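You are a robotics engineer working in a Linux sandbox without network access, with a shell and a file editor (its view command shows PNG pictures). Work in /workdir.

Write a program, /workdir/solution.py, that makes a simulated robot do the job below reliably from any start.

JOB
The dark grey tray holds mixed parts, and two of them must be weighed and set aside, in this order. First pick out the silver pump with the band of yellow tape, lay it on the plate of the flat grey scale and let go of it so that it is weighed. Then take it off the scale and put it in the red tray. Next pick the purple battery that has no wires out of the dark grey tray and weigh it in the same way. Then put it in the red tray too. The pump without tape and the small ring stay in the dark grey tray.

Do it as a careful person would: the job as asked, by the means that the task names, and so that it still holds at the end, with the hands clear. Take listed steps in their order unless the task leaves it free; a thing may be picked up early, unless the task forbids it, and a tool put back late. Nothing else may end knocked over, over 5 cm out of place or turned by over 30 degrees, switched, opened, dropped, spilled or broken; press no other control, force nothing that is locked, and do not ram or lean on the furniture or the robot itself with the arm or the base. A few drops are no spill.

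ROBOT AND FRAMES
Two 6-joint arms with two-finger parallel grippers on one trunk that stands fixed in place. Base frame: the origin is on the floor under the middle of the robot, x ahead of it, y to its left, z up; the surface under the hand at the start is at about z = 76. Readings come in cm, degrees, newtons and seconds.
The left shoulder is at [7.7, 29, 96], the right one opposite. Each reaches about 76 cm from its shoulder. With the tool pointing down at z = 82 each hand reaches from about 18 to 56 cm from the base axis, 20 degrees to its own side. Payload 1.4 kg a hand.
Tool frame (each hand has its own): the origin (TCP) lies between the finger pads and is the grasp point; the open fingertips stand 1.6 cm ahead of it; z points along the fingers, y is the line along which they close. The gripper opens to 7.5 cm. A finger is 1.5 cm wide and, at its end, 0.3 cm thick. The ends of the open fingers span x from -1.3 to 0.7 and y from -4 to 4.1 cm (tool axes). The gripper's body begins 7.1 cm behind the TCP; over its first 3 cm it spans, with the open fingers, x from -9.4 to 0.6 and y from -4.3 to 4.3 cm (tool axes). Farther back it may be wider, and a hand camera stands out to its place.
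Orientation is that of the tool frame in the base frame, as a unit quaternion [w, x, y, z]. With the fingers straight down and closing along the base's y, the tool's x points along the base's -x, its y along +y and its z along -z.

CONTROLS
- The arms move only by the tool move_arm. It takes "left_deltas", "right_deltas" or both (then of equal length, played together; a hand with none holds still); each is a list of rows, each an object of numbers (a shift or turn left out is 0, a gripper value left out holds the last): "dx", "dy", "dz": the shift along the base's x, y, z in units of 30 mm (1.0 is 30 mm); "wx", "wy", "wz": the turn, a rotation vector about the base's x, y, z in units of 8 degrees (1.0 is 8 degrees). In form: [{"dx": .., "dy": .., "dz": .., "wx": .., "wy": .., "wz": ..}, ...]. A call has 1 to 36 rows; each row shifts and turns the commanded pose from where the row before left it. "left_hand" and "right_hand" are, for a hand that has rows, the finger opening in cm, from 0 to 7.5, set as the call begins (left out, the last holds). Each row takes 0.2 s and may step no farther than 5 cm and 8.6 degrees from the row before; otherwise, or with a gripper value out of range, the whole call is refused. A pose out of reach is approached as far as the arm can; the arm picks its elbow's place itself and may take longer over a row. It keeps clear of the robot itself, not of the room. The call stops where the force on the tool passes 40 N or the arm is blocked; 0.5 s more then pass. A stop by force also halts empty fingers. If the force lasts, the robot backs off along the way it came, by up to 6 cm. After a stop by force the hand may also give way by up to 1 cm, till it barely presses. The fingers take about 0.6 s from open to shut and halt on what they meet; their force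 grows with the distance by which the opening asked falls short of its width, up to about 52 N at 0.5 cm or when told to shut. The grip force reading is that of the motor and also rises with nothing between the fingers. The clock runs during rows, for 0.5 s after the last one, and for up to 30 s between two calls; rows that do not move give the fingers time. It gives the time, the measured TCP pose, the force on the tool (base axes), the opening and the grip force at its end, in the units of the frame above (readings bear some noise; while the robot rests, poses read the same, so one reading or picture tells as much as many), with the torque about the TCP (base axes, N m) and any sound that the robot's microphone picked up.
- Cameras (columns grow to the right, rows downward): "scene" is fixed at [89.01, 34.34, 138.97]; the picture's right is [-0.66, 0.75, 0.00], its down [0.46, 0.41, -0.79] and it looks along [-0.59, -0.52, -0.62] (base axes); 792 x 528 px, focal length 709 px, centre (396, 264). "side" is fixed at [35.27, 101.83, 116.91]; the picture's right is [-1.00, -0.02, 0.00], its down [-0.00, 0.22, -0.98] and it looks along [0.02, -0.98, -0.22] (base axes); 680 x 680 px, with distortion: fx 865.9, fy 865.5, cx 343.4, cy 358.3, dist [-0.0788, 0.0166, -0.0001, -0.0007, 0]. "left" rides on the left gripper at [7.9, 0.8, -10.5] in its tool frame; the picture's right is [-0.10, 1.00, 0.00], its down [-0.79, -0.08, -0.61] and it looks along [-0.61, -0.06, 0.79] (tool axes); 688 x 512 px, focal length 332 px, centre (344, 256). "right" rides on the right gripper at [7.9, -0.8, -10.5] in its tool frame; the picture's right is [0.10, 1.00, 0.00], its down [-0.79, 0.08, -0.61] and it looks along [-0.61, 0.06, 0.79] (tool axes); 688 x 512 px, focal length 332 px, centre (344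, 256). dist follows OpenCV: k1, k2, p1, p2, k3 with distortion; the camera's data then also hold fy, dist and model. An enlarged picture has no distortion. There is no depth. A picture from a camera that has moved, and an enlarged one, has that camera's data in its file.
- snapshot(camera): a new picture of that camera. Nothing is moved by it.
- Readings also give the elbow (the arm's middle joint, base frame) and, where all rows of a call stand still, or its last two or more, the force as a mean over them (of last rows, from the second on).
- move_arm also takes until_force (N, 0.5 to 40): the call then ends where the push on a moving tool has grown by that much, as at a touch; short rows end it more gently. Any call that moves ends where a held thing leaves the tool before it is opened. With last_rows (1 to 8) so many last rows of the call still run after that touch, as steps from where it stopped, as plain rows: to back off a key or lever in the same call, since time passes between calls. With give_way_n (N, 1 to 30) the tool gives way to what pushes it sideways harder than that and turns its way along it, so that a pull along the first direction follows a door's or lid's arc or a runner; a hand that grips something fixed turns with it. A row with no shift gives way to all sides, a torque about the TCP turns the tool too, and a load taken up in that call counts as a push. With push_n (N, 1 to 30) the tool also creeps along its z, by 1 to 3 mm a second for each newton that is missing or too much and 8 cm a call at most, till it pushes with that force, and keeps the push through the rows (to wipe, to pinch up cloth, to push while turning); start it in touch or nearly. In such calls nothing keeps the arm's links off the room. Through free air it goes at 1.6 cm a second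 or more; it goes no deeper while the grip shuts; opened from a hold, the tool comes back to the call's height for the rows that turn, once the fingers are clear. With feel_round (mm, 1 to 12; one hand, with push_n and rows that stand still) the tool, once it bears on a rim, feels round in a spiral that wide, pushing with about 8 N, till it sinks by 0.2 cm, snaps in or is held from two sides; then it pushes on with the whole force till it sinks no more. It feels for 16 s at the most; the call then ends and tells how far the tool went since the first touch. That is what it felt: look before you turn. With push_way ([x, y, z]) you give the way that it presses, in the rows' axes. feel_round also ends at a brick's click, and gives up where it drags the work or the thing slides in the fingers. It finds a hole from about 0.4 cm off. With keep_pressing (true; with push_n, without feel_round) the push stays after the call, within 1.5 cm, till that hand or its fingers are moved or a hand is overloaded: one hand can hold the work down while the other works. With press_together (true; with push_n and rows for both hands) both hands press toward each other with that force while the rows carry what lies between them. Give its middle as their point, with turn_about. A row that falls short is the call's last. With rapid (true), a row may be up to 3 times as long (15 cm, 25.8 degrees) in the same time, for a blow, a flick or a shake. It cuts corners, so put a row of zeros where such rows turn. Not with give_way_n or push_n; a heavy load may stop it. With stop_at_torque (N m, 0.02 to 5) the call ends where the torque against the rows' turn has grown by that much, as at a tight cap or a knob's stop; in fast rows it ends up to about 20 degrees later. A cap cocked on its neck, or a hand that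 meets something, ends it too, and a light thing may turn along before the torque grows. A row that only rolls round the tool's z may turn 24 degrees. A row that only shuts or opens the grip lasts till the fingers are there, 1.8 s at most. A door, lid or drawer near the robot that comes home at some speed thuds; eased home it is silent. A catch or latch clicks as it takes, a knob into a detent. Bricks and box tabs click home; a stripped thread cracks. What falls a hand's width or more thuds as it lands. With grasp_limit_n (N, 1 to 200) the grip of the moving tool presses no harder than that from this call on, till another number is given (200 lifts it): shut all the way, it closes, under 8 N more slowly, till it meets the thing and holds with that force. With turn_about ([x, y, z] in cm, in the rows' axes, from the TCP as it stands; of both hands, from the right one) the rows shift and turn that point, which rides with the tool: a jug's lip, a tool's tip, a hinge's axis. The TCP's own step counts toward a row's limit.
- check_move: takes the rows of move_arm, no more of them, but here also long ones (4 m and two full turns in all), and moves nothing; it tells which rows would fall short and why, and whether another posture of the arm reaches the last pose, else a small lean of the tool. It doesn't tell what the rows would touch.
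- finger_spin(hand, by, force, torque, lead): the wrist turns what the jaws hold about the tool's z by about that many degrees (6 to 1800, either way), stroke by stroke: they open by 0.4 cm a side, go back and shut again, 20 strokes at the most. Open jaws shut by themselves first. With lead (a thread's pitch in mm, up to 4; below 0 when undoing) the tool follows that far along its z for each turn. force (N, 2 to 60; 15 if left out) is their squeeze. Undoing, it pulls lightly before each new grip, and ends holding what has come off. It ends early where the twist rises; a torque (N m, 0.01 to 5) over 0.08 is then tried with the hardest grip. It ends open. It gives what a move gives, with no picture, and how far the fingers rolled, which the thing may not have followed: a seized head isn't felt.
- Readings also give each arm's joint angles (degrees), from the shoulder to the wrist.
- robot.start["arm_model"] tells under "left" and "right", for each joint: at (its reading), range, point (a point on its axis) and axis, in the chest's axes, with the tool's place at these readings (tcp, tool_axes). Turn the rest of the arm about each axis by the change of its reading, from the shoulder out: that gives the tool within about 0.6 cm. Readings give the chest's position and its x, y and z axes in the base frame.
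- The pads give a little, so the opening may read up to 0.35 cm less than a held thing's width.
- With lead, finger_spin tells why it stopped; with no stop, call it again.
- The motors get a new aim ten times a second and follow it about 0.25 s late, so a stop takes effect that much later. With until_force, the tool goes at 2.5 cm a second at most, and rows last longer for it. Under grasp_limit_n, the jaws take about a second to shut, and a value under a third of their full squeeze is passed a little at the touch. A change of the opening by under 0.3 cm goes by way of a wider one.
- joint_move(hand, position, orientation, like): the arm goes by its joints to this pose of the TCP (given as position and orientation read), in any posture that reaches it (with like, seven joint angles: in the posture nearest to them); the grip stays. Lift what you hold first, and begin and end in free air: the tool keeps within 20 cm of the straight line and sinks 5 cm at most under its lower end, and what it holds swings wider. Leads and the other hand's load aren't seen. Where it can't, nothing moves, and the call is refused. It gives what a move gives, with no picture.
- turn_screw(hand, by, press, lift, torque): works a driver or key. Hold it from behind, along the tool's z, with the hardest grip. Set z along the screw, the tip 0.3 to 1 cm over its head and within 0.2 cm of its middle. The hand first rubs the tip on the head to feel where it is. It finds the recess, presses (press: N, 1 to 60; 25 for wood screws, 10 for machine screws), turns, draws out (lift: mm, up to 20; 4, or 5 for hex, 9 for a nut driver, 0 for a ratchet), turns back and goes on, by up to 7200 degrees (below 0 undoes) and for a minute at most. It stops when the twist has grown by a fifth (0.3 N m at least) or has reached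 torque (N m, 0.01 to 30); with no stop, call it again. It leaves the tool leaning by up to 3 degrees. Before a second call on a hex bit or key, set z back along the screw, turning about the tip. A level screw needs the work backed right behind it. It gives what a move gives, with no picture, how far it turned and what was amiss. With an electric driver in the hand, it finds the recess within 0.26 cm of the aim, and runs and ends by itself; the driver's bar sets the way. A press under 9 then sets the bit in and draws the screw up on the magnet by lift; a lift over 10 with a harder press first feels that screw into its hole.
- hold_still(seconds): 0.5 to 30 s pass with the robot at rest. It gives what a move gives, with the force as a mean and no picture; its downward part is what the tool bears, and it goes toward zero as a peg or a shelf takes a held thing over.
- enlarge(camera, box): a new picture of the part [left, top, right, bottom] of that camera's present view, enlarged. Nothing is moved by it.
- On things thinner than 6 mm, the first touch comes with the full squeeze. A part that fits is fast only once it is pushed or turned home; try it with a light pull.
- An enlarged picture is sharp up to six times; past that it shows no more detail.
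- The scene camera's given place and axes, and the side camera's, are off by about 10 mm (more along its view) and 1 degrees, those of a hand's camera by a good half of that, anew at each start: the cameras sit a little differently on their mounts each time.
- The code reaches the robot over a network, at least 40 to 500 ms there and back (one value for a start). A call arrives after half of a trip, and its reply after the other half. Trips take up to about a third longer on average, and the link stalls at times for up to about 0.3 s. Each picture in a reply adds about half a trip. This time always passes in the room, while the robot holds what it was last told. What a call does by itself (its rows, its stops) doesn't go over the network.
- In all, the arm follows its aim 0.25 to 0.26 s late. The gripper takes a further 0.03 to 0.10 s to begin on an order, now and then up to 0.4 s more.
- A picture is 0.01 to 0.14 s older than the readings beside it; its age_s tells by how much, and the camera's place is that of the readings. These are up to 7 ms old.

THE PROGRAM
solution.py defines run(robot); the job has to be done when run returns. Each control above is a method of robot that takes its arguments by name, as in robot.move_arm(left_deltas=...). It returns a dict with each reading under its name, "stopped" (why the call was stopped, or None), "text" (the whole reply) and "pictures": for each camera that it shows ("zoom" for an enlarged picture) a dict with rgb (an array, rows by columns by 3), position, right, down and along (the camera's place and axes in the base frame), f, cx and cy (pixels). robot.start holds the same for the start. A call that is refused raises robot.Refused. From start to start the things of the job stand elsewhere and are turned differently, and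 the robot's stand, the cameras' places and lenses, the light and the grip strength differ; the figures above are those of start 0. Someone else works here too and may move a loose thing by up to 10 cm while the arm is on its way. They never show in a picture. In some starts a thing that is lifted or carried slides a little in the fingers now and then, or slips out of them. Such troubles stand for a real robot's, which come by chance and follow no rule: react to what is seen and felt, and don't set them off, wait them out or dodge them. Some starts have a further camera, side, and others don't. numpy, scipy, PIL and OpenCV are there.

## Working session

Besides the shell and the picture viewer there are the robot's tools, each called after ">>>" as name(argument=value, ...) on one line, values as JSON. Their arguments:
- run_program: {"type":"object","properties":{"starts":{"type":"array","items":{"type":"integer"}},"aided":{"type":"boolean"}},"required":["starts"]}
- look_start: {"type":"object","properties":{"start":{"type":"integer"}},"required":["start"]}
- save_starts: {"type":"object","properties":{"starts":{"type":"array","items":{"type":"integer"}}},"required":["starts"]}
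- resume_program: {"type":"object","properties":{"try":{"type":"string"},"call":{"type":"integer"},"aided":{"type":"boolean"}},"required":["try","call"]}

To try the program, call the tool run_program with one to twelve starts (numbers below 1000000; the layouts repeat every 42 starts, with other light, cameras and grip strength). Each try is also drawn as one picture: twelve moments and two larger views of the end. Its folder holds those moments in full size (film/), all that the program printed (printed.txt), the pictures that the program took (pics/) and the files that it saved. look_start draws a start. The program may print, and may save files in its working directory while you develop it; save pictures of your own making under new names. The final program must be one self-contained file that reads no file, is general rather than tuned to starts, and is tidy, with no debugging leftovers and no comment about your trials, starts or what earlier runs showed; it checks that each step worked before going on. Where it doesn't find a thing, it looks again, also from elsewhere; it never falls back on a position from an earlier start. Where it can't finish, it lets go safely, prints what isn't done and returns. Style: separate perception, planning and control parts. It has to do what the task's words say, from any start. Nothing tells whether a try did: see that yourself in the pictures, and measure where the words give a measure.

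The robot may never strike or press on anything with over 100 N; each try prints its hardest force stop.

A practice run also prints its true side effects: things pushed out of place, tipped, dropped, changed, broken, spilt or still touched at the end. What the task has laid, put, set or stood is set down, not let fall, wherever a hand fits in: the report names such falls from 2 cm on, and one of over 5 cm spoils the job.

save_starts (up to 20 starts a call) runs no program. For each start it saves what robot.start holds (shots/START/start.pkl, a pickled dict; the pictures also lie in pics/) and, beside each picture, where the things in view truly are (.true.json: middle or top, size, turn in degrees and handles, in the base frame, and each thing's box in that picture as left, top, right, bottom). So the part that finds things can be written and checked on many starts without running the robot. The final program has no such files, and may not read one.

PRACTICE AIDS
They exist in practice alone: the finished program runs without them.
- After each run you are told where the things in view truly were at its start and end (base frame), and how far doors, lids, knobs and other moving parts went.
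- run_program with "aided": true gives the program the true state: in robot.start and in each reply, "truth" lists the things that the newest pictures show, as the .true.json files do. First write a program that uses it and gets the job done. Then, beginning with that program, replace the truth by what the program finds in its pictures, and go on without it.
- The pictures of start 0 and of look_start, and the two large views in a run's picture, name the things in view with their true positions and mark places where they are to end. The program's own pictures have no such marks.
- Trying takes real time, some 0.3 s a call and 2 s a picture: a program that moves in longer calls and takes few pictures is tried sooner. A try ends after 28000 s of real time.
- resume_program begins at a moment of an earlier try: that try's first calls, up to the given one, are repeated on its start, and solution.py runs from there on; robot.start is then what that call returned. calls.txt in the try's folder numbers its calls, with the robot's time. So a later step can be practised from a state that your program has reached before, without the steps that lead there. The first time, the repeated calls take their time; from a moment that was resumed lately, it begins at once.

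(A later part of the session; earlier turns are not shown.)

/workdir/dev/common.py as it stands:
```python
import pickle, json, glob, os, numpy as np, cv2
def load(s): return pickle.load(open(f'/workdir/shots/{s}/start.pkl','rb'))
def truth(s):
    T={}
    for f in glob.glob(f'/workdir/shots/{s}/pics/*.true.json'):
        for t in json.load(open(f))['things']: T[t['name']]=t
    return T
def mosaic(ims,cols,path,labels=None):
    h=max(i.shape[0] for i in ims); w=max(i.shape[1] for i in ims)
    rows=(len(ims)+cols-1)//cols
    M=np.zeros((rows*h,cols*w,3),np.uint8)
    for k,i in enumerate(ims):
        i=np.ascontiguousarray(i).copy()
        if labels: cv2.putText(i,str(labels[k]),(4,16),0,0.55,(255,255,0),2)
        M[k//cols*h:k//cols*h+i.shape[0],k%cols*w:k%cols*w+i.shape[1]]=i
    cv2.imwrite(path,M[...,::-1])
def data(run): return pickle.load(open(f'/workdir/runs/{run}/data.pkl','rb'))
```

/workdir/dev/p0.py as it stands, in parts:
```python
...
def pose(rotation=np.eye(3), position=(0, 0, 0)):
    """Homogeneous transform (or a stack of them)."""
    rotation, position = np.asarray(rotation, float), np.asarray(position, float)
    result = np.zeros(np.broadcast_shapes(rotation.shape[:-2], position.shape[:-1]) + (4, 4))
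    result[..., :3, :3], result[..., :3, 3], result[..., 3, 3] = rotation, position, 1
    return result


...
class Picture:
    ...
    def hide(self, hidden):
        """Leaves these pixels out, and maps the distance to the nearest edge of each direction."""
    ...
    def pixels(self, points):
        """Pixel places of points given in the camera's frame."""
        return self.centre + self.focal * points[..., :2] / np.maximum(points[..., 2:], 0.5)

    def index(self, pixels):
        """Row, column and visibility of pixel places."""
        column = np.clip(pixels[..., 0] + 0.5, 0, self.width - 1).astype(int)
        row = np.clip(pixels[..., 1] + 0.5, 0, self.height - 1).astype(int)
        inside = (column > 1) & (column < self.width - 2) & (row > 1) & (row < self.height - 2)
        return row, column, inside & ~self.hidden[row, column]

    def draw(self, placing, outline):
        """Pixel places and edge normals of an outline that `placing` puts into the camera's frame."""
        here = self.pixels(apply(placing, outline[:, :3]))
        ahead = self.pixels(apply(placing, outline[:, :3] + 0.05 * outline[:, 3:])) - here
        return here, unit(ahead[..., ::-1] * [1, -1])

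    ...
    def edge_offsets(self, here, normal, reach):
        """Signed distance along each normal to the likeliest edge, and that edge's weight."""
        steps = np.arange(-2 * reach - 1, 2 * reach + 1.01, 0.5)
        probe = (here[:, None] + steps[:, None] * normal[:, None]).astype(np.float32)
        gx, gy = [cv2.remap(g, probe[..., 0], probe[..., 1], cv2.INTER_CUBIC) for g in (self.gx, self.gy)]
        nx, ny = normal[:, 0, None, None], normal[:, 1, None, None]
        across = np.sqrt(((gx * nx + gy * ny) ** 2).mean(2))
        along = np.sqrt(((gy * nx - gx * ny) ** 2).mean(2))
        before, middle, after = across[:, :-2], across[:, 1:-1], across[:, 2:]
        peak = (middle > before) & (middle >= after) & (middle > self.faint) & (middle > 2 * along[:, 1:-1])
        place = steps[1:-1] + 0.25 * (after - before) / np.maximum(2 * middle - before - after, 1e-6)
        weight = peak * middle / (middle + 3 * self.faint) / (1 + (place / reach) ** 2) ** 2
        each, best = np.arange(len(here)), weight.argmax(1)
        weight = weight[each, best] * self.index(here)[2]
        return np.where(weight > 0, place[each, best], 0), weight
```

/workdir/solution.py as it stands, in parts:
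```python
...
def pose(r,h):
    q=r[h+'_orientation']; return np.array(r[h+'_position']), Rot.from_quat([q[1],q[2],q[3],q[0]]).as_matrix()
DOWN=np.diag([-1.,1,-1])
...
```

```bash
mkdir -p /workdir/src; cd /workdir/src; cat > 10_geometry.py <<'E'
"""Weighs the taped pump and then the bare battery, and sets each aside in the red tray.

Perception fits known shapes to the edges and colours in the hand cameras' pictures. Each fit also tells
how far the hand truly is from where its motors say. Planning chooses the hand, the grasp and the spot to
lay the part on, by reach and clearance. Control moves in short, checked steps and starts a step anew
when a part has been moved or has slipped. Lengths are in cm and angles in degrees.
"""
from collections import namedtuple
from functools import cached_property

import cv2
import numpy as np
from numpy.linalg import inv, norm
from scipy.spatial import cKDTree
from scipy.spatial.transform import Rotation

# ======================================================================================================
# Geometry
# ======================================================================================================

UP = np.array([0.0, 0.0, 1.0])


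def turn(vector):
    """Rotation matrix (or a stack of them) for a rotation vector."""
    vector = np.asarray(vector, float)
    return Rotation.from_rotvec(vector.reshape(-1, 3), degrees=True).as_matrix().reshape(vector.shape + (3,))


def turn_vector(matrix):
    return Rotation.from_matrix(matrix).as_rotvec(degrees=True)


def unit(vector):
    return vector / np.maximum(norm(vector, axis=-1, keepdims=True), 1e-9)


def ramp(value, low, high):
    return np.clip((value - low) / (high - low), 0, 1)


def grid(*axes):
    """All combinations of the given values, one to a row."""
    return np.stack(np.meshgrid(*axes, indexing='ij'), -1).reshape(-1, len(axes)).astype(float)


def pose(rotation=np.eye(3), position=(0, 0, 0)):
    """Homogeneous transform (or a stack of them)."""
    rotation, position = np.asarray(rotation, float), np.asarray(position, float)
    result = np.zeros(np.broadcast_shapes(rotation.shape[:-2], position.shape[:-1]) + (4, 4))
    result[..., :3, :3], result[..., :3, 3], result[..., 3, 3] = rotation, position, 1
    return result


def spin(axis, angle):
    """Transform that turns about axis 0, 1 or 2."""
    return pose(turn(np.multiply.outer(angle, np.eye(3)[axis])))


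def flat_pose(x, y, z, yaw):
    return pose(position=np.stack(np.broadcast_arrays(x, y, z), -1)) @ spin(2, yaw)


def shifted(transform, shift):
    return pose(position=shift) @ transform


def corrected(transform, error):
    """The transform shifted by error[:3] and turned about its own origin by error[3:], in base axes."""
    return pose(turn(error[..., 3:]) @ transform[:3, :3], transform[:3, 3] + error[..., :3])


def difference(target, start):
    """The shift and the turn that take one pose to another, as `corrected` uses them."""
    return np.r_[target[:3, 3] - start[:3, 3], turn_vector(target[:3, :3] @ start[:3, :3].T)]


def apart(one, other):
    """Distance and angle between two poses."""
    change = difference(one, other)
    return norm(change[:3]), norm(change[3:])


def apply(transform, points):
    return points @ np.swapaxes(transform[..., :3, :3], -1, -2) + transform[..., None, :3, 3]


def trace(corners, step):
    """An outline: evenly spaced points along a polyline, each followed by its direction."""
    corners = np.asarray(corners, float)
    run = np.r_[0, np.cumsum(norm(np.diff(corners, axis=0), axis=1))]
    count = max(2, int(run[-1] / step))
    at = (np.arange(count) + 0.5) * run[-1] / count
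    piece = np.searchsorted(run, at) - 1
    along = unit(corners[piece + 1] - corners[piece])
    return np.c_[corners[piece] + along * (at - run[piece])[:, None], along]


def rounded_box(half, radius, z, step=0.5, grow=0.0):
    """Counterclockwise outline of a level rectangle with round corners."""
    corners = [[sx * (half[0] - radius) + (radius + grow) * np.cos(angle),
                sy * (half[1] - radius) + (radius + grow) * np.sin(angle), z]
               for k, (sx, sy) in enumerate([(1, 1), (-1, 1), (-1, -1), (1, -1)])
               for angle in np.radians(90 * k + np.linspace(0, 90, 7))]
    return trace(corners + corners[:1], step)


def facing(outline, eye):
    """How squarely the wall under each point of a counterclockwise outline faces the eye."""
    return (unit(eye - outline[:, :3]) * np.cross(outline[:, 3:], UP)).sum(1)


def signed_distance(*beyond):
    """Signed distance to a solid, from how far a point lies beyond its faces in square directions."""
    beyond = np.stack(np.broadcast_arrays(*beyond))
    return np.sqrt((np.maximum(beyond, 0) ** 2).sum(0)) + np.minimum(beyond.max(0), 0)


E
cat > 20_shapes.py <<'E'
# ======================================================================================================
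# Shapes of the things and of the gripper
# ======================================================================================================

BENCH_Z = 76.0
FINGERTIP = 1.6
CAMERA_IN_TOOL = np.array([[7.9, 0.0, -10.5]])
CAMERA_RADIUS = 2.0
WIDE_OPEN = 7.5
# Sections of a finger: z, the x of its back and front edges, and its thickness (tool frame).
FINGER = np.array([(1.6, -0.8, 0.6, 0.3), (-1.2, -3.0, 0.65, 0.72), (-4.9, -6.0, 0.65, 2.35)])


class Bench:
    """The work surface. Like the trays and the scale, it can hold a part."""
    name, floor = 'bench', 0.0
    place = pose(position=[0, 0, BENCH_Z])


class Tray:
    """An open box. Its frame lies in the middle of its foot, with x along its length."""
    half, radius, wall, height, floor = np.array([7.5, 5.75]), 0.8, 0.3, 4.0, 0.3

    def __init__(self, name, colour):
        self.name, self.colour, self.place = name, colour, None
        self.ground = 'green' if colour == 'grey' else 'not red'
        self.body = 'not green' if colour == 'grey' else 'red'

    def ring(self, grow, z=height, step=0.5):
        return rounded_box(self.half, self.radius, z, step, grow)

    def outline(self, eye):
        foot = self.ring(0, 0, 0.8)
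        return np.vstack([self.ring(0), self.ring(-self.wall), foot[facing(foot, eye) > 0.12]])

    def probes(self, eye):
        """Points on both sides of the silhouette, with the colours they should have."""
        outside = self.ring(0.17, step=0.8)
        return [(self.ring(-0.15, step=0.8)[:, :3], self.body), (outside[facing(outside, eye) < 0, :3], self.ground)]

    def signature(self, eye):
        """Points well inside and well outside, with the colours they should have."""
        outside = self.ring(1.2, step=2.5)
        return [(grid(np.linspace(-6, 6, 5), np.linspace(-4.4, 4.4, 4), [self.height]), self.colour),
                (outside[facing(outside, eye) < 0, :3], self.ground)]

    def distance(self, points, from_inside):
        beyond = np.abs(points[..., :2]) - self.half
        if from_inside:
            return signed_distance(-beyond.max(-1) - self.wall, points[..., 2] - self.height)
        return signed_distance(beyond[..., 0], beyond[..., 1], points[..., 2] - self.height)


class Scale:
    """A flat plate. Its frame lies in the middle of its foot, with x pointing away from the display."""
    name, half, radius, height, floor = 'scale', np.array([10.98, 8.47]), 1.8, 1.8, 1.8
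    plate_middle, plate_half = np.array([1.8, 0.0]), np.array([7.0, 7.3])
    button = np.array([-8.6, -5.5, 2.0])

    def __init__(self):
        self.place = None

    def ring(self, grow, step=0.5):
        return rounded_box(self.half, self.radius, self.height - 0.1, step, grow)

    def outline(self, eye):
        return self.ring(0)

    def probes(self, eye):
        return [(self.ring(-0.25, 1)[:, :3], 'not green'), (self.ring(0.25, 1)[:, :3], 'not pale')]

    def signature(self, eye):
        return [(grid(np.linspace(-9, 9, 5), np.linspace(-7, 7, 4), [self.height]), 'pale'),
                (self.ring(1.5, 3)[:, :3], 'not pale')]

    def distance(self, points, from_inside):
        beyond = np.abs(points[..., :2]) - self.half
        return signed_distance(beyond[..., 0], beyond[..., 1], points[..., 2] - self.height)


class Part:
    """A cylinder with a coloured stretch, and perhaps a nozzle. Its frame lies in the cylinder's middle,
    with x along its axis. Its place is kept relative to whatever it lies in or on."""

    def __init__(self, name, colour, radius, half, coloured, seams=(), nozzle=0.0):
        self.name, self.colour, self.radius, self.half = name, colour, radius, half
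        self.coloured, self.seams, self.nozzle = coloured, seams, nozzle
        self.holder = self.local = None

    @property
    def place(self):
        return self.holder.place @ self.local

    def skin(self, xs, angles, grow=0.0):
        """Surface points; angle 0 is the side towards z."""
        x, angle = grid(xs, np.radians(angles)).T
        return np.c_[x, (self.radius + grow) * np.sin(angle), (self.radius + grow) * np.cos(angle)]

    def outline(self):
        """The edges seen from the z side."""
        sides = [trace(self.skin([0.15 - self.half, self.half - 0.15], [angle]), 0.2) for angle in (-82, 82)]
        stations = sorted({-self.half, self.half, *self.coloured, *self.seams})
        return np.vstack(sides + [trace(self.skin([x], np.linspace(-60, 60, 9), -0.02), 0.25) for x in stations])

    def probes(self):
        """Points that should have the part's colour, and points round them that should not."""
        low, high = self.coloured
        stretch = np.linspace(low + 0.2, high - 0.2, 7)
        around = [self.skin(stretch, [-85, 85], 0.2), self.skin([high + 0.3, high + 0.7], [-40, 0, 40])]
        if low > -self.half:
            around.append(self.skin([low - 0.3], [-40, 0, 40]))
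        return self.skin(stretch, [-55, -35, -12, 12, 35, 55]), np.vstack(around)

    def lumps(self):
        """Convex pieces that cover the part, as corner points."""
        ring = np.arange(0, 360, 45)
        pieces = [self.skin([-self.half - 0.1, self.half + 0.1], ring, 0.05)]
        return pieces + ([self.skin([self.half, self.half + self.nozzle], ring, -0.25)] if self.nozzle else [])

    def axis_points(self):
        return grid(np.linspace(0.5 * self.radius - self.half, self.half + self.nozzle - self.radius, 6), [0], [0])

    def distance(self, points):
        along = np.maximum(-self.half - points[..., 0], points[..., 0] - self.half - self.nozzle)
        return signed_distance(along, norm(points[..., 1:], axis=-1) - self.radius)


def finger_outline(opening):
    """The fingers' edges as the hand's camera sees them."""
    edges = [([(0.6, 0.25, 1.5), (0.64, 0.71, -1.22), (0.65, 1.54, -3.2)], 0.2),
             ([(0.57, 0.08, 1.55), (0.57, 0.24, 1.55)], 0.03),
             ([(0.45, 0.02, 1.6), (-0.55, 0.02, 1.6)], 0.15),
             ([(-1.56, 0.09, 1.0), (-3.99, 0.09, -2.8)], 0.25)]
    return np.vstack([trace((np.array(corners) + [0, opening / 2, 0]) * [1, side, 1], step)
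                      for corners, step in edges for side in (1, -1)])


def gripper_lumps(opening):
    """Convex pieces that cover the gripper, as corner points in the tool frame."""
    sections = [grid([back, front], [0, thick], [z]) for z, back, front, thick in FINGER]
    pieces = [np.vstack(sections[:2]), np.vstack(sections[1:]), grid([0.7, -9.4], [0, 2.6], [-4.9, -7.1])]
    half = max(4.4, opening / 2 + 2.6)
    return ([(piece + [0, opening / 2, 0]) * [1, side, 1] for piece in pieces for side in (1, -1)]
            + [grid([0.7, -9.4], [-half, half], [-5.6, -9])])


def finger_skin(side):
    """Points on the outer face of a finger whose inner face lies at y = 0."""
    points = []
    for z in (1.6, 0.8, 0, -0.8, -1.6, -2.2, -2.9, -3.8, -4.9):
        back, front, thick = [np.interp(-z, -FINGER[:, 0], FINGER[:, k]) for k in (1, 2, 3)]
        points += [(x, side * thick, z) for x in np.linspace(back, front, 4)]
    return np.array(points + [(-9.4, side * 2.4, -4.9)])


E
cat > 30_perception.py <<'E'
# ======================================================================================================
# Perception
# ======================================================================================================

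View = namedtuple('View', 'picture placing outline probes')
Fit = namedtuple('Fit', 'change support tint shown score')


class Picture:
    """A hand camera's picture, with its edges and colours."""
    DIRECTIONS = 12

    def __init__(self, shot):
        self.smooth = cv2.GaussianBlur(shot['rgb'].astype(np.float32), (0, 0), 0.8)
        self.height, self.width = self.smooth.shape[:2]
        self.focal, self.centre = shot['f'], np.array([shot['cx'], shot['cy']]) - 0.5
        self.reported = pose(np.column_stack([shot['right'], shot['down'], shot['along']]), shot['position'])
        self.hidden = np.zeros((self.height, self.width), bool)
        level = 16 * np.sqrt(self.smooth + 8)
        self.gx = cv2.Sobel(level, cv2.CV_32F, 1, 0, scale=1 / 8)
        self.gy = cv2.Sobel(level, cv2.CV_32F, 0, 1, scale=1 / 8)
        xx, yy, xy = (self.gx ** 2).mean(2), (self.gy ** 2).mean(2), (self.gx * self.gy).mean(2)
        self.contrast, self.angle = np.sqrt(xx + yy), np.arctan2(2 * xy, xx - yy) / 2
        self.faint = max(1.5, 2 * float(np.median(self.contrast)))
        dx, dy = [(16 * self.contrast * part(self.angle)).astype(np.int16) for part in (np.cos, np.sin)]
        self.edges = cv2.Canny(dx, dy, 16 * self.faint, 32 * self.faint, L2gradient=True) > 0

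    def masked(self, hidden):
        """The same picture with more pixels left out."""
        other = object.__new__(Picture)
        other.__dict__ = {**self.__dict__, 'hidden': self.hidden | hidden}
        other.__dict__.pop('edge_distance', None)
        return other

    @cached_property
    def edge_distance(self):
        """For each direction, the distance from every pixel to the nearest edge of that direction."""
        maps = np.empty((self.DIRECTIONS, self.height, self.width), np.float32)
        rows, columns = np.nonzero(self.edges & ~self.hidden)
        for k in range(self.DIRECTIONS):
            alike = np.cos(2 * (self.angle[rows, columns] - k * np.pi / self.DIRECTIONS)) > np.cos(np.radians(32))
            blank = np.ones((self.height, self.width), np.uint8)
            blank[rows[alike], columns[alike]] = 0
            maps[k] = np.minimum(cv2.distanceTransform(blank, cv2.DIST_L2, 3), 999)
        return maps

    @cached_property
    def colours(self):
        """Maps from 0 to 1 for the bench, trays and scale; colour strengths for the parts."""
        r, g, b = cv2.split(self.smooth)
        total = r + g + b + 30
        green = ramp((g - r) / total, 0.02, 0.08) * ramp((g - b) / total, -0.06, -0.02)
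        grey = (1 - green) * (1 - ramp((np.maximum(r, b) - np.minimum(r, b)) / total, 0.1, 0.16))
        maps = {'green': green, 'grey': grey, 'pale': grey * ramp(total / 3, 70, 110),
                'red': ramp((r - np.maximum(g, b)) / total, 0.1, 0.18)}
        maps.update({'not ' + name: 1 - image for name, image in maps.items()})
        maps['yellow'] = (np.minimum(r, g) - b) * ((g > 0.68 * r) & (r > 0.88 * g))
        maps['purple'] = (b - g) * ((r > g) & (b > r))
        return maps

    def pixels(self, points):
        """Pixel places of points given in the camera's frame."""
        return self.centre + self.focal * points[..., :2] / np.maximum(points[..., 2:], 0.5)

    def on_level(self, camera, pixels, z):
        """The points at height z that these pixels show."""
        rays = np.c_[(pixels - self.centre) / self.focal, np.ones(len(pixels))] @ camera[:3, :3].T
        return camera[:3, 3] + rays * (z - camera[2, 3]) / np.minimum(rays[:, 2:], -1e-3)

    def index(self, pixels):
        """Row, column and visibility of pixel places."""
        column = np.clip(pixels[..., 0] + 0.5, 0, self.width - 1).astype(int)
        row = np.clip(pixels[..., 1] + 0.5, 0, self.height - 1).astype(int)
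        inside = (column > 1) & (column < self.width - 2) & (row > 1) & (row < self.height - 2)
        return row, column, inside & ~self.hidden[row, column]

    def cover(self, placing, lumps, margin):
        """Mask of the pixels that these convex pieces take up."""
        mask = np.zeros((self.height, self.width), np.uint8)
        for lump in lumps:
            pixels = np.clip(self.pixels(apply(placing, lump)), -4000, 4000)
            cv2.fillConvexPoly(mask, cv2.convexHull(np.rint(pixels).astype(np.int32)), 1)
        return cv2.dilate(mask, np.ones((2 * margin + 1,) * 2, np.uint8)) > 0

    def draw(self, placing, outline):
        """Pixel places and edge normals of an outline that `placing` puts into the camera's frame."""
        here = self.pixels(apply(placing, outline[:, :3]))
        ahead = self.pixels(apply(placing, outline[:, :3] + 0.05 * outline[:, 3:])) - here
        return here, unit(ahead[..., ::-1] * [1, -1])

    def nearness(self, placing, outline, reach):
        """For each outline point, how near an edge of its direction lies (0 to 1), and whether it is in view."""
        here, normal = self.draw(placing, outline)
        row, column, seen = self.index(here)
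        k = np.rint(np.arctan2(normal[..., 1], normal[..., 0]) * self.DIRECTIONS / np.pi).astype(int)
        near = 1 / (1 + (self.edge_distance[k % self.DIRECTIONS, row, column] / reach) ** 2)
        return np.where(seen, near, 0.4), seen

    def tint(self, placing, probes, unseen=0.5):
        """How well the probes' points have their colours (0 to 1)."""
        shares = [np.zeros(placing.shape[:-2])] if not probes else []
        for points, image in probes:
            row, column, seen = self.index(self.pixels(apply(placing, points)))
            weight = np.where(seen, 1, unseen)
            shares.append((weight * np.where(seen, image[row, column], 0.5)).sum(-1) / (weight.sum(-1) + 0.01))
        return np.mean(shares, 0)

    def edge_offsets(self, here, normal, reach):
        """Signed distance along each normal to the likeliest edge, and that edge's weight."""
        steps = np.arange(-2 * reach - 1, 2 * reach + 1.01, 0.5)
        probe = np.clip(here[:, None] + steps[:, None] * normal[:, None], -9, 9999).astype(np.float32)
        gx, gy = [cv2.remap(g, probe[..., 0], probe[..., 1], cv2.INTER_CUBIC) for g in (self.gx, self.gy)]
        nx, ny = normal[:, 0, None, None], normal[:, 1, None, None]
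        across = np.sqrt(((gx * nx + gy * ny) ** 2).mean(2))
        along = np.sqrt(((gy * nx - gx * ny) ** 2).mean(2))
        before, middle, after = across[:, :-2], across[:, 1:-1], across[:, 2:]
        peak = (middle > before) & (middle >= after) & (middle > self.faint) & (middle > 2 * along[:, 1:-1])
        place = steps[1:-1] + 0.25 * (after - before) / np.maximum(2 * middle - before - after, 1e-6)
        weight = peak * middle / (middle + 3 * self.faint) / (1 + (place / reach) ** 2) ** 2
        each, best = np.arange(len(here)), weight.argmax(1)
        weight = weight[each, best] * self.index(here)[2]
        return np.where(weight > 0, place[each, best], 0), weight


def agreement(views, changes, reach):
    """How well the edges and colours agree with each of the changed poses."""
    total = 0
    for picture, placing, outline, probes in views:
        poses = placing(changes)
        total = total + picture.nearness(poses, outline, reach)[0].mean(-1) + 0.6 * picture.tint(poses, probes)
    return total / len(views)


def fit(views, spread, rounds=9, crowd=400):
    """The likeliest change of a pose, given the edges and colours in some pictures.

    In each view, placing(changes) gives the shape's poses in the camera's frame. `spread` is the size of
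    change expected beforehand. An annealed random search is followed by least squares.
    """
    spread = np.asarray(spread, float)
    size, rng = len(spread), np.random.default_rng(0)

    def slopes(view, change):
        trials = change + np.vstack([np.zeros(size), 0.01 * np.diag(spread)])
        here, normal = view.picture.draw(view.placing(trials), view.outline)
        return here[0], normal[0], 100 * ((here[1:] - here[0]) * normal[0]).sum(-1).T

    def rate(changes, reach):
        return agreement(views, changes, reach) - 0.004 * ((changes / spread) ** 2).sum(-1)

    def polish(change):
        for reach in (2, 1.5, 1.2, 1, 1):
            stiffness, pull = np.eye(size), -change / spread
            for view in views:
                here, normal, slope = slopes(view, change)
                offset, weight = view.picture.edge_offsets(here, normal, reach)
                stiffness = stiffness + 0.5 * slope.T @ (slope * weight[:, None])
                pull = pull + 0.5 * slope.T @ (offset * weight)
            change = change + spread * np.linalg.solve(stiffness, pull)
        near, seen = np.hstack([view.picture.nearness(view.placing(change), view.outline, 1.5) for view in views])
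        tint = np.mean([view.picture.tint(view.placing(change), view.probes, unseen=0.01) for view in views])
        return Fit(change, (near > 0.5).sum() / max(seen.sum(), 20), tint, seen.mean(), rate(change, 1.0))

    moves = []
    for view in views:
        here, _, slope = slopes(view, np.zeros(size))
        moves.append(slope[view.picture.index(here)[2]])
    moves = np.vstack(moves)
    if len(moves) < 12:
        return Fit(np.zeros(size), 0.0, 0.0, 0.0, 0.0)
    metric = moves.T @ moves / len(moves)
    changes = spread * rng.normal(size=(3 * crowd, size)) * rng.uniform(0.3, 1.4, (3 * crowd, 1))
    for reach in np.geomspace(np.clip(0.35 * np.sqrt(np.trace(metric)), 2, 12), 1.5, rounds):
        best = changes[np.argsort(-rate(changes, reach))[:crowd // 10]]
        shake = np.linalg.cholesky(inv(metric * size / reach ** 2 + 4 * np.eye(size)))
        steps = rng.normal(size=(crowd, size)) @ shake.T * rng.uniform(0.3, 1.8, (crowd, 1))
        changes = np.vstack([best, np.repeat(best, 10, 0) + spread * steps])
    leaders = changes[np.argsort(-rate(changes, 1.5))[:24:6]]
    return max(map(polish, leaders), key=lambda result: result.score)


def towards(places, eye):
    """The poses of a cylinder, rolled so that their z points to the eye."""
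    x, position = places[..., :3, 0], places[..., :3, 3]
    y = unit(np.cross(eye - position, x))
    return pose(np.stack([x, y, np.cross(x, y)], -1), position)


def lying(change):
    """Transform for [x, y, z, yaw, pitch]."""
    return flat_pose(*np.moveaxis(change[..., :4], -1, 0)) @ spin(1, change[..., 4])


class Eye:
    """A hand's camera. It knows how it sits on the gripper, and how far the hand is off its readings."""

    def __init__(self, tool, picture):
        self.reported_mount = self.mount = inv(tool) @ picture.reported
        self.error = np.zeros(6)
        self.anchor = self.anchored_at = None

    def read_tool(self, picture):
        return picture.reported @ inv(self.reported_mount)

    def camera(self, picture):
        return corrected(self.read_tool(picture), self.error) @ self.mount

    def calibrate(self, pictures):
        """Finds the camera's true place from the wide-open fingers in its pictures."""
        def placing(change):
            return inv(corrected(self.reported_mount, change))

        result = fit([View(picture, placing, finger_outline(WIDE_OPEN), []) for picture in pictures],
                     [0.5, 0.5, 0.5, 0.35, 0.35, 0.35])
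        self.mount = corrected(self.reported_mount, result.change)
        return result.support > 0.7

    def past_gripper(self, picture, opening):
        return picture.masked(picture.cover(inv(self.mount), gripper_lumps(opening), 3))

    # ---- trays and scale ----

    def _fit_fixture(self, picture, fixture, guess, looseness):
        """Fits the hand's error together with the fixture's place."""
        tool = self.read_tool(picture)
        distance, angle = apart(tool, self.anchored_at) if self.anchor else (99, 99)
        spread = ([min(0.55, 0.12 + 0.02 * distance + 0.004 * angle)] * 3
                  + [min(2.5, 0.4 + 0.05 * distance + 0.02 * angle)] * 3 + [looseness, looseness, 3 * looseness])
        eye = (inv(guess) @ self.camera(picture))[:3, 3]

        def placing(change):
            camera = corrected(tool, self.error + change[..., :6]) @ self.mount
            return inv(camera) @ guess @ flat_pose(change[..., 6], change[..., 7], 0, change[..., 8])

        probes = [(points, picture.colours[colour]) for points, colour in fixture.probes(eye)]
        result = fit([View(picture, placing, fixture.outline(eye), probes)], spread)
        signature = [(points, picture.colours[colour]) for points, colour in fixture.signature(eye)]
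        return result._replace(tint=picture.tint(placing(result.change), signature[:1], unseen=0.01))

    def _accept(self, picture, fixture, guess, result):
        self.error = self.error + result.change[:6]
        self.anchor, self.anchored_at = fixture, self.read_tool(picture)
        fixture.place = guess @ flat_pose(result.change[6], result.change[7], 0, result.change[8])

    def track(self, picture, fixture):
        """Finds a fixture near its known place, and corrects the hand's pose by it."""
        for looseness in (0.15, 0.9) if self.anchor is fixture else (0.9,):
            result = self._fit_fixture(picture, fixture, fixture.place, looseness)
            if result.support > 0.62 and result.tint > 0.55 and result.shown > 0.2:
                self._accept(picture, fixture, fixture.place, result)
                return True
        return False

    def detect(self, picture, fixture):
        """Finds a fixture anywhere in the picture."""
        found = [(self._fit_fixture(picture, fixture, guess, 1.2), guess) for guess in self._scan(picture, fixture)]
        found = [(result, guess) for result, guess in found
                 if result.support > 0.72 and result.tint > 0.65 and result.shown > 0.62]
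        if not found:
            return False
        result, guess = max(found, key=lambda entry: entry[0].score)
        known = fixture.place
        self._accept(picture, fixture, guess, result)
        if isinstance(fixture, Scale):
            reverse = self._button_contrast(picture, fixture) < 0
        else:
            reverse = known is not None and known[:3, 0] @ fixture.place[:3, 0] < 0
        if reverse:
            fixture.place = fixture.place @ spin(2, 180)
        return True

    def _scan(self, picture, fixture):
        """A few likely places for a fixture, by a coarse sweep over the bench."""
        camera = self.camera(picture)
        middles = grid(np.arange(15, 80, 1.4), np.arange(-65, 65, 1.4), [BENCH_Z])
        middles = middles[norm(middles - camera[:3, 3], axis=1) < 75]
        above = np.array([0, 0, 40.0])
        signature = [(points, picture.colours[colour]) for points, colour in fixture.signature(above)]
        core = [(grid([-3.5, 0, 3.5], [-3.5, 0, 3.5], [fixture.height]), signature[0][1])]
        filled = picture.tint(inv(camera) @ pose(position=middles), core, unseen=1)
        middles = middles[np.argsort(-filled)[:min(400, int((filled > 0.62).sum()))]]
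        if not len(middles):
            return []
        spot, yaw = grid(np.arange(len(middles)), np.arange(0, 180, 9)).T
        places = flat_pose(*middles[spot.astype(int)].T, yaw)
        poses = inv(camera) @ places
        score = (picture.nearness(poses, fixture.ring(-0.1, step=1.2), 5)[0].mean(-1)
                 + picture.tint(poses, signature, unseen=1))
        guesses = []
        while len(guesses) < 2 and score.max() > 1.15:
            guesses.append(places[score.argmax()])
            score[norm(places[:, :3, 3] - guesses[-1][:3, 3], axis=1) < 4] = 0
        return guesses

    def _button_contrast(self, picture, scale):
        """Above 0 if the dark tare button lies at the scale's -x end; unseen, it is taken to face the robot."""
        shades = []
        for place in (scale.place, scale.place @ spin(2, 180)):
            placing = inv(self.camera(picture)) @ place
            points = [rounded_box([size, size], 0.9 * size, 0, 0.3)[:, :3] + scale.button for size in (0.65, 1.7)]
            (row, column, seen), (ring_row, ring_column, _) = [picture.index(picture.pixels(apply(placing, each)))
                                                               for each in points]
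            ratio = np.median(picture.smooth[row, column]) / (np.median(picture.smooth[ring_row, ring_column]) + 1)
            shades.append(ratio if seen.all() else 0.85)
        return shades[1] - shades[0] + 0.05 * scale.place[:2, 0] @ unit(scale.place[:2, 3])

    # ---- parts ----

    def _part_view(self, picture, camera, part, place, peak):
        own = ramp(picture.colours[part.colour], 0.3 * peak, 0.6 * peak)
        on, around = part.probes()
        return View(picture, lambda change: inv(camera) @ towards(place @ lying(change), camera[:3, 3]),
                    part.outline(), [(on, own), (around, 1 - own)])

    @staticmethod
    def _patches(picture, part):
        """Patches of the part's colour: their middle pixels, areas and colour strengths."""
        strength = picture.colours[part.colour]
        mask = (strength > 32) & (strength > 0.24 * picture.smooth.mean(2)) & ~picture.hidden
        count, labels, stats, middles = cv2.connectedComponentsWithStats(mask.astype(np.uint8))
        patches = []
        for k in 1 + np.argsort(-stats[1:, cv2.CC_STAT_AREA])[:12]:
            peak = np.percentile(strength[labels == k], 92)
            rows, columns = np.nonzero((labels == k) & (strength > 0.6 * peak))
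            if peak > 42:
                patches.append((np.array([columns.mean(), rows.mean()]), len(rows), peak))
        return patches

    def _within(self, picture, holder):
        """The picture without what a tray's own walls hide."""
        if not isinstance(holder, Tray):
            return picture
        mouth = holder.ring(-holder.wall, step=0.2)[:, :3]
        return picture.masked(~picture.cover(inv(self.camera(picture)) @ holder.place, [mouth], 0))

    def track_part(self, picture, part, sure_of_height=True):
        """Finds a part near its known place."""
        picture, camera = self._within(picture, part.holder), self.camera(picture)
        area = picture.cover(inv(camera) @ part.place, part.lumps(), 12) & ~picture.hidden
        peak = np.percentile(picture.colours[part.colour][area], 97) if area.any() else 0
        if peak < 35:
            return False
        level = abs(part.local[2, 0]) < 0.05 and sure_of_height
        result = fit([self._part_view(picture, camera, part, part.place, peak)],
                     [0.4, 0.4, 0.03 if level else 0.4, 5, 0.3 if level else 3])
        if result.support < 0.4 or result.tint < 0.72 or result.shown < 0.25:
            return False
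        part.local = part.local @ lying(result.change)
        if level:
            part.local[2, 3] = (part.local[2, 3] + 3 * (part.holder.floor + part.radius)) / 4
        return True

    def detect_part(self, picture, part, holders):
        """All sightings of a part in the picture, as (holder, pose in that holder's frame, score)."""
        camera, sightings = self.camera(picture), []
        for pixel, area, peak in self._patches(picture, part):
            holder = next(each for each in holders if self._shows(picture, pixel, each))
            height = BENCH_Z + holder.floor + part.radius
            spot = picture.on_level(camera, pixel[None], height + 0.3 * part.radius)[0]
            whole = 2 * part.radius * np.ptp(part.coloured) * (picture.focal / norm(spot - camera[:3, 3])) ** 2
            if not 0.08 * whole < area < 3 * whole or norm(spot - camera[:3, 3]) > 60 or any(
                    norm((each.place @ local)[:3, 3] - spot) < 2.6 for each, local, _ in sightings):
                continue
            inside = self._within(picture, holder)
            offsets = np.linspace(-1, 1, 7)
            dx, dy, yaw = grid(offsets, offsets, np.arange(0, 360 if part.nozzle else 180, 10)).T
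            places = flat_pose(spot[0] + dx, spot[1] + dy, height, yaw) @ flat_pose(-np.mean(part.coloured), 0, 0, 0)
            score = agreement([self._part_view(inside, camera, part, places, peak)], np.zeros(5), 3)
            trials = []
            for spread in ([0.35, 0.35, 0.03, 6, 0.3], [0.35, 0.35, 0.03, 6, 0.3], [0.7, 0.7, 0.8, 10, 10]):
                if len(trials) < 2:
                    guess = places[score.argmax()]
                    score[np.cos(np.radians(yaw - yaw[score.argmax()])) > 0.8] = 0
                else:
                    guess = max(trials, key=lambda trial: trial[0].score)[1]
                result = fit([self._part_view(inside, camera, part, guess, peak)], spread, rounds=6, crowd=200)
                trials.append((result._replace(score=result.score - 0.1 * (len(trials) == 2)), guess))
            result, guess = max(trials, key=lambda trial: trial[0].score)
            place = guess @ lying(result.change)
            if result.support > 0.45 and result.tint > 0.72 and result.shown > 0.4 and not (
                    holder is Bench and self._wired(picture, part, place, holders)):
                sightings.append((holder, inv(holder.place) @ place, result.score))
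        return sightings

    def _shows(self, picture, pixel, holder):
        """Whether the pixel looks into this tray, or onto this scale or bench."""
        if holder is Bench:
            return True
        spot = picture.on_level(self.camera(picture), pixel[None], BENCH_Z + max(holder.height, holder.floor + 0.8))
        return bool((np.abs(apply(inv(holder.place), spot)[0, :2]) < holder.half).all())

    def _wired(self, picture, part, place, holders):
        """Whether a red lead starts at one of the part's ends."""
        camera = self.camera(picture)
        r, g, b = cv2.split(picture.smooth)
        lead = (r - np.maximum(g, b) > 0.12 * r + 6) & ~picture.hidden
        for tray in holders:
            if isinstance(tray, Tray):
                box = np.vstack([tray.ring(0.7, z)[:, :3] for z in (0, tray.height)])
                lead &= ~picture.cover(inv(camera) @ tray.place, [box], 2)
        ends = [part.skin([side * part.half, side * (part.half + 2)], np.arange(0, 360, 45), 0.2) for side in (1, -1)]
        pixels_per_cm = picture.focal / norm(place[:3, 3] - camera[:3, 3])
        return not part.nozzle and (lead & picture.cover(inv(camera) @ place, ends, 1)).sum() > 0.04 * pixels_per_cm ** 2

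    def held_part(self, picture, part, hold):
        """The tool's pose in the frame of the part that it holds, or None if the part isn't seen there."""
        place = inv(hold)
        area = picture.cover(inv(self.mount) @ place, part.lumps(), 12) & ~picture.hidden
        peak = np.percentile(picture.colours[part.colour][area], 97) if area.any() else 0
        result = fit([self._part_view(picture, self.mount, part, place, max(peak, 40))], [0.5, 0.03, 0.25, 1, 6])
        if result.support < 0.4 or result.tint < 0.7 or result.shown < 0.2:
            return None
        return inv(place @ lying(result.change))

    def clutter(self, picture, part):
        """Points on the edges of whatever else lies round a part, in its holder's frame."""
        camera, holder = self.camera(picture), part.holder
        others = picture.edges & (picture.contrast > 5 * picture.faint) & ~self._within(picture, holder).hidden
        rows, columns = np.nonzero(others & ~picture.cover(inv(camera) @ part.place, part.lumps(), 4))
        points = picture.on_level(camera, np.c_[columns, rows], BENCH_Z + holder.floor + 1.2)
        points = apply(inv(holder.place), points[norm(points - part.place[:3, 3], axis=1) < 8])
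        if isinstance(holder, Tray):
            eye = (inv(holder.place) @ camera)[:3, 3]
            feet = points + (points - eye) * 1.2 / (eye[2] - points[:, 2:])
            points = points[(np.abs(feet[:, :2]) < holder.half - holder.wall - 0.35).all(1)]
        return points[:0 if isinstance(holder, Scale) else None, :2]


E
cd ../dev; cat > build.py <<'E'
import glob,sys
src=''.join(open(f).read() for f in sorted(glob.glob('/workdir/src/[0-9]*.py')))
open('/workdir/dev/sol.py','w').write(src)
if len(sys.argv)>1:
    open('/workdir/solution.py','w').write(src+(open('/workdir/src/devlog.py').read() if sys.argv[1]=='dev' else ''))
E
cat > t4.py <<'E'
from common import *; from sol import *; import sol,time,sys
np.set_printoptions(precision=2,suppress=True,linewidth=200)
def tool_pose(r,h):
    w,x,y,z=r[h+'_orientation']; return pose(Rotation.from_quat([x,y,z,w]).as_matrix(),r[h+'_position'])
yaw=lambda T:np.degrees(np.arctan2(T[1,0],T[0,0]))
log=[]
o=Eye._fit_fixture
def w(self,*a):
    r=o(self,*a); log.append(r); return r
Eye._fit_fixture=w
for s in range(int(sys.argv[1]),int(sys.argv[2])):
    S=load(s); T=truth(s)
    for h in ('left','right'):
        t0=time.time()
        P=Picture(S['pictures'][h]); e=Eye(tool_pose(S,h),P); ok=e.calibrate([P]); P=e.past_gripper(P,7.5)
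        out='%d %s %s'%(s,h[0],'' if ok else 'NOCAL')
        F=[]
        for n,f in (('pump tray',Tray('d','grey')),('bench scale',Scale()),('reject tray',Tray('r','red'))):
            log.clear(); ok=e.detect(P,f); t=T[n]
            out+=' |'+n[0]+' '+' '.join('%.0f/%.0f/%.0f'%(100*r.support,100*r.tint,100*r.shown) for r in log)
            if ok:
                F.append(f); d=norm(f.place[:2,3]-t['centre'][:2]); m=360 if 'scale' in n else 180; a=(yaw(f.place)-t['yaw']-90+m/2)%m-m/2
                out+=' OK %.1f %.0f'%(d,a)+(' BAD' if d>3 or abs(a)>8 else '')
        for n,p in (('yellow-taped pump',Part('p','yellow',1.2,3.04,(-2.5,-.28),(2.16,),2.96)),('bare battery cell',Part('b','purple',.72,2.48,(-2.48,2.48)))):
            for hd,loc,sc in e.detect_part(P,p,F+[Bench]):
                W=hd.place@loc; c=W[:2,3]+W[:2,0]*(1.29 if p.nozzle else 0); m=360 if p.nozzle else 180
                out+=' |%s %s %.1f %.0f'%(p.name,hd.name,norm(c-T[n]['centre'][:2]),(yaw(W)-T[n]['yaw']+m/2)%m-m/2)
        print(out,'(%.0fs)'%(time.time()-t0),flush=True)
E
export OMP_NUM_THREADS=1; python3 build.py; (python3 t4.py 0 15 > /tmp/o1 2>&1 & python3 t4.py 15 30 > /tmp/o2 2>&1; wait); cat /tmp/o1 /tmp/o2
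```

```text
0 l  |p 98/96/100 59/80/58 OK 0.8 -1 |b 52/91/48 56/91/79 |r 91/100/82 54/100/78 OK 1.0 -0 |p d 0.7 -0 |b d 0.7 -0 (5s)
0 r  |p 97/96/85 32/100/82 OK 1.2 -1 |b 100/100/79 74/66/70 OK 1.4 -1 |r 97/99/65 OK 1.5 -1 |p d 0.9 -0 |b d 1.3 -0 (4s)
1 l  |p 60/92/44 74/92/75 OK 0.3 5 |b 55/93/44 92/70/36 |r  |p d 0.2 2 |b d 0.7 2 (4s)
1 r  |p 47/100/100 97/100/65 OK 1.2 1 |b 100/100/89 100/100/89 OK 0.5 1 |r 94/100/71 75/100/64 OK 0.6 2 |p d 0.8 2 (4s)
2 l  |p 97/100/97 52/100/84 OK 1.4 1 |b 98/100/79 80/92/37 OK 1.7 2 |r 82/99/53 82/99/53 |p d 1.4 2 |b d 1.5 1 (5s)
2 r  |p 98/98/88 84/75/87 OK 0.4 -1 |b 100/100/77 56/53/69 OK 0.5 -0 |r 100/100/100 100/100/100 OK 0.3 -1 |p d 0.1 2 |b d 0.4 3 |b bench 22.0 29 (4s)
3 l  |p 72/100/75 63/82/47 |b 94/99/58 93/99/58 |r  |p bench 2.0 -0 |p bench 39.5 -72 (3s)
3 r  |p 62/89/54 97/100/59 |b 100/100/66 69/100/62 OK 0.2 -0 |r 92/99/61 81/88/49 |p bench 0.7 -1 (3s)
4 l  |p 87/99/85 55/93/62 OK 0.4 1 |b 97/99/46 75/67/48 |r  |p d 0.6 1 |b d 0.5 0 (3s)
4 r  |p 97/100/64 48/100/94 OK 0.7 -2 |b 100/100/79 58/81/64 OK 0.6 -1 |r  |p d 0.4 0 (3s)
5 l  |p 91/99/77 62/86/54 OK 1.9 -2 |b 69/80/48 87/99/42 |r  |p d 2.4 -4 |p bench 36.4 -73 |b d 2.2 -2 (3s)
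5 r  |p 73/99/71 49/100/85 OK 2.7 85 BAD |b 72/100/69 77/89/49 |r 71/97/44 |p d 1.0 -3 |b d 1.8 -20 (4s)
6 l  |p 96/100/100 96/100/100 OK 0.5 2 |b 100/99/68 57/73/83 OK 1.0 2 |r 64/99/55 64/72/58 |p d 0.6 2 |b d 0.7 2 (4s)
6 r  |p 95/97/97 43/99/83 OK 1.5 2 |b 99/98/77 78/89/57 OK 1.0 2 |r 99/100/77 99/100/77 OK 0.6 2 |p d 1.5 3 |b d 1.4 3 (3s)
7 l  |p 85/100/93 48/100/94 OK 0.3 -1 |b 99/100/74 45/85/87 OK 0.4 -1 |r 90/100/100 88/100/100 OK 0.5 -1 |b d 0.2 -1 (4s)
7 r  |p 39/100/67 39/100/72 |b 100/100/58 61/91/63 |r 92/100/84 93/100/84 OK 0.2 -2 |p bench 1.5 -3 (3s)
8 l  |p 62/86/58 84/100/91 OK 0.9 4 |b 79/100/52 69/74/48 |r  |p d 0.8 -1 |b d 1.2 0 (3s)
8 r  |p 92/97/85 93/100/85 OK 1.4 -0 |b 100/99/46 75/63/62 |r  |p d 1.4 1 |b d 1.4 -0 (3s)
9 l  |p 63/94/66 80/100/82 OK 1.9 1 |b 88/100/81 79/92/38 OK 2.9 0 |r  |p d 2.3 1 |b d 2.1 -1 (3s)
9 r  |p 70/88/74 48/100/75 |b 100/100/62 69/100/59 |r 83/99/45 100/99/56 |p bench 3.4 4 |b bench 5.7 -10 (3s)
10 l  |p 51/81/88 51/84/90 |b 83/72/73 82/72/73 OK 55.5 -177 BAD |r  |p scale 38.3 8 |p bench 2.1 -1 |b bench 1.5 2 (3s)
10 r  |p 73/92/80 67/86/63 OK 2.1 85 BAD |b 83/100/76 77/64/55 OK 2.9 178 BAD |r 68/99/95 58/89/86 |p d 1.4 1 |b d 1.2 -7 |b bench 19.9 -2 (4s)
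11 l  |p 43/83/59 63/98/66 |b 97/100/39 93/70/36 |r  |p bench 1.3 -4 (3s)
11 r  |p 65/82/65 76/92/58 |b 100/100/37 73/72/44 |r 95/92/92 95/93/92 OK 0.6 0 |p bench 1.3 2 (3s)
12 l  |p 80/100/92 47/84/81 OK 0.8 0 |b 100/99/74 48/93/89 OK 0.3 -0 |r 65/100/57 63/100/57 |p d 0.3 0 |b d 0.3 1 (4s)
12 r  |p 40/100/82 37/100/70 |b 81/100/64 68/100/60 OK 7.6 2 BAD |r 62/100/100 60/100/100 |p bench 3.5 2 (3s)
13 l  |p 94/100/100 94/100/100 OK 0.9 -2 |b 73/66/70 80/53/70 OK 12.2 88 BAD |r 96/100/60 96/100/60 |p d 1.0 -1 |b d 1.5 -2 (3s)
13 r  |p 76/98/54 66/100/42 |b 100/100/36 89/99/36 |r 77/99/63 57/99/60 OK 2.0 0 |p bench 2.8 2 (3s)
14 l  |p 54/89/100 84/79/55 |b 75/82/72 60/65/88 OK 56.5 -92 BAD |r  |p bench 1.5 -7 |b bench 2.3 -1 (3s)
14 r  |p 98/89/78 99/89/78 OK 1.9 -5 |b 100/100/77 34/81/88 OK 1.2 -5 |r 95/100/87 OK 1.6 -5 |p d 1.3 -5 |b d 2.0 1 (3s)
15 l  |p 92/95/97 93/95/97 OK 1.7 -2 |b 95/100/52 69/76/48 |r  |p d 1.8 -3 |b d 1.6 -2 (4s)
15 r  |p 98/100/93 51/100/73 OK 0.9 0 |b 100/100/77 65/85/50 OK 0.7 0 |r 96/100/88 63/84/81 OK 0.6 1 |p d 1.0 4 |b d 0.8 1 (5s)
16 l  |p 63/99/60 64/81/37 |b 71/94/46 97/97/42 |r  |p bench 2.1 -2 |p bench 39.3 -99 (3s)
16 r  |p 63/90/59 90/99/49 |b 100/99/37 100/99/41 |r  |p bench 2.1 4 (3s)
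17 l  |p 87/93/88 53/95/60 OK 0.2 -0 |b 60/64/64 94/99/48 |r  |b d 0.2 -0 (4s)
17 r  |p 97/100/100 41/100/83 OK 1.2 1 |b 98/100/76 73/64/56 OK 0.8 1 |r 78/100/86 76/100/86 OK 0.1 2 |p d 6.8 -175 |b d 1.4 2 (5s)
18 l  |p 43/91/63 48/83/96 |b 87/90/42 70/74/54 |r  |p bench 4.0 -0 |b bench 3.9 -4 (3s)
18 r  |p 96/94/91 58/98/64 OK 2.3 4 |b 100/100/79 74/99/55 OK 1.8 4 |r 77/100/69 OK 0.8 -86 BAD |p d 2.1 5 |b d 2.3 6 (3s)
19 l  |p 96/100/77 76/90/56 OK 0.4 -1 |b 100/100/49 57/72/41 |r 95/100/58 90/100/58 |p d 0.4 -0 |b d 0.6 2 (3s)
19 r  |p 95/97/84 97/97/84 OK 1.8 2 |b 100/99/62 52/67/63 |r 77/100/57 |p d 7.2 -176 |b d 1.9 4 (3s)
20 l  |p 60/91/74 54/82/40 |b 98/98/64 98/98/64 OK 6.8 7 BAD |r  |p bench 4.7 5 |b bench 4.5 20 (3s)
20 r  |p 92/92/76 94/92/76 OK 0.9 -2 |b 100/99/68 63/73/55 OK 0.3 -2 |r 96/99/65 OK 0.7 -1 |p d 5.0 176 |b d 0.8 -0 (3s)
21 l  |p 68/94/87 52/89/75 |b 99/100/66 96/72/36 OK 1.1 0 |r  |p bench 0.3 0 (3s)
21 r  |p 47/100/90 46/99/79 |b 100/99/74 100/99/74 OK 0.8 -1 |r  |p bench 0.4 2 (3s)
22 l  |p 89/94/97 36/90/98 OK 1.9 4 |b 98/100/56 63/88/62 |r  |p d 1.7 -2 |b d 2.1 3 (3s)
22 r  |p 96/95/100 45/100/76 OK 0.4 -0 |b 100/100/83 100/100/83 OK 0.3 0 |r 92/100/100 92/100/100 OK 0.2 0 |p d 0.9 3 |b d 0.5 0 |b bench 22.7 -1 (4s)
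23 l  |p 89/100/86 85/100/87 OK 2.4 5 |b 56/64/74 76/80/62 |r  |p d 2.4 4 |b d 2.5 6 (3s)
23 r  |p 94/93/99 96/94/98 OK 0.2 -1 |b 100/100/79 70/41/68 OK 0.2 -1 |r 84/100/99 84/100/99 OK 0.2 -1 |p d 0.9 3 |b d 0.4 0 (4s)
24 l  |p 91/95/91 91/95/92 OK 1.7 -2 |b 96/100/61 72/69/67 |r  |p d 1.9 -1 (3s)
24 r  |p 46/100/91 77/88/59 |b 100/100/75 100/100/74 OK 1.8 -3 |r 71/99/49 79/99/48 (3s)
25 l  |p 93/96/76 93/96/77 OK 1.0 1 |b 78/91/58 85/99/40 |r  |p d 1.1 -3 (2s)
25 r  |p 51/100/89 93/98/70 OK 1.7 1 |b 92/100/62 59/52/74 OK 1.3 2 |r 87/100/54 89/100/58 |p d 1.6 2 |b d 1.7 1 (3s)
26 l  |p 94/100/82 92/100/83 OK 2.0 3 |b 87/100/55 77/75/62 |r  |p bench 39.0 -92 |p d 1.8 -1 (3s)
26 r  |p 95/87/76 51/84/83 OK 1.5 2 |b 100/84/64 100/84/64 OK 1.1 2 |r 95/85/85 OK 0.3 2 |p d 1.5 4 |b d 1.4 6 (3s)
27 l  |p 71/92/58 83/94/64 OK 3.8 -80 BAD |b 61/85/52 75/73/46 |r  (2s)
27 r  |p 48/100/97 51/100/94 |b 100/100/81 100/100/81 OK 1.5 -2 |r 91/100/100 54/100/81 OK 1.3 -2 |p bench 0.9 1 (3s)
28 l  |p 86/98/100 70/81/46 OK 1.2 1 |b 56/27/85 54/70/74 |r 99/100/74 46/94/75 OK 1.1 1 |p d 1.3 2 |b d 1.3 0 (3s)
28 r  |p 86/99/92 54/100/69 OK 2.7 3 |b 97/100/69 66/39/71 OK 2.2 3 |r 92/100/79 63/99/74 OK 1.8 3 |p d 2.7 4 |b d 2.9 5 (4s)
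29 l  |p 94/96/100 94/96/100 OK 1.2 0 |b 73/93/50 62/32/75 |r 95/100/81 65/100/95 OK 1.2 1 |p d 1.2 1 |b d 1.1 1 (3s)
29 r  |p 83/87/56 98/100/53 |b 100/100/58 99/100/59 |r 72/100/70 98/100/68 OK 1.8 -5 |p bench 2.3 -4 (3s)
```

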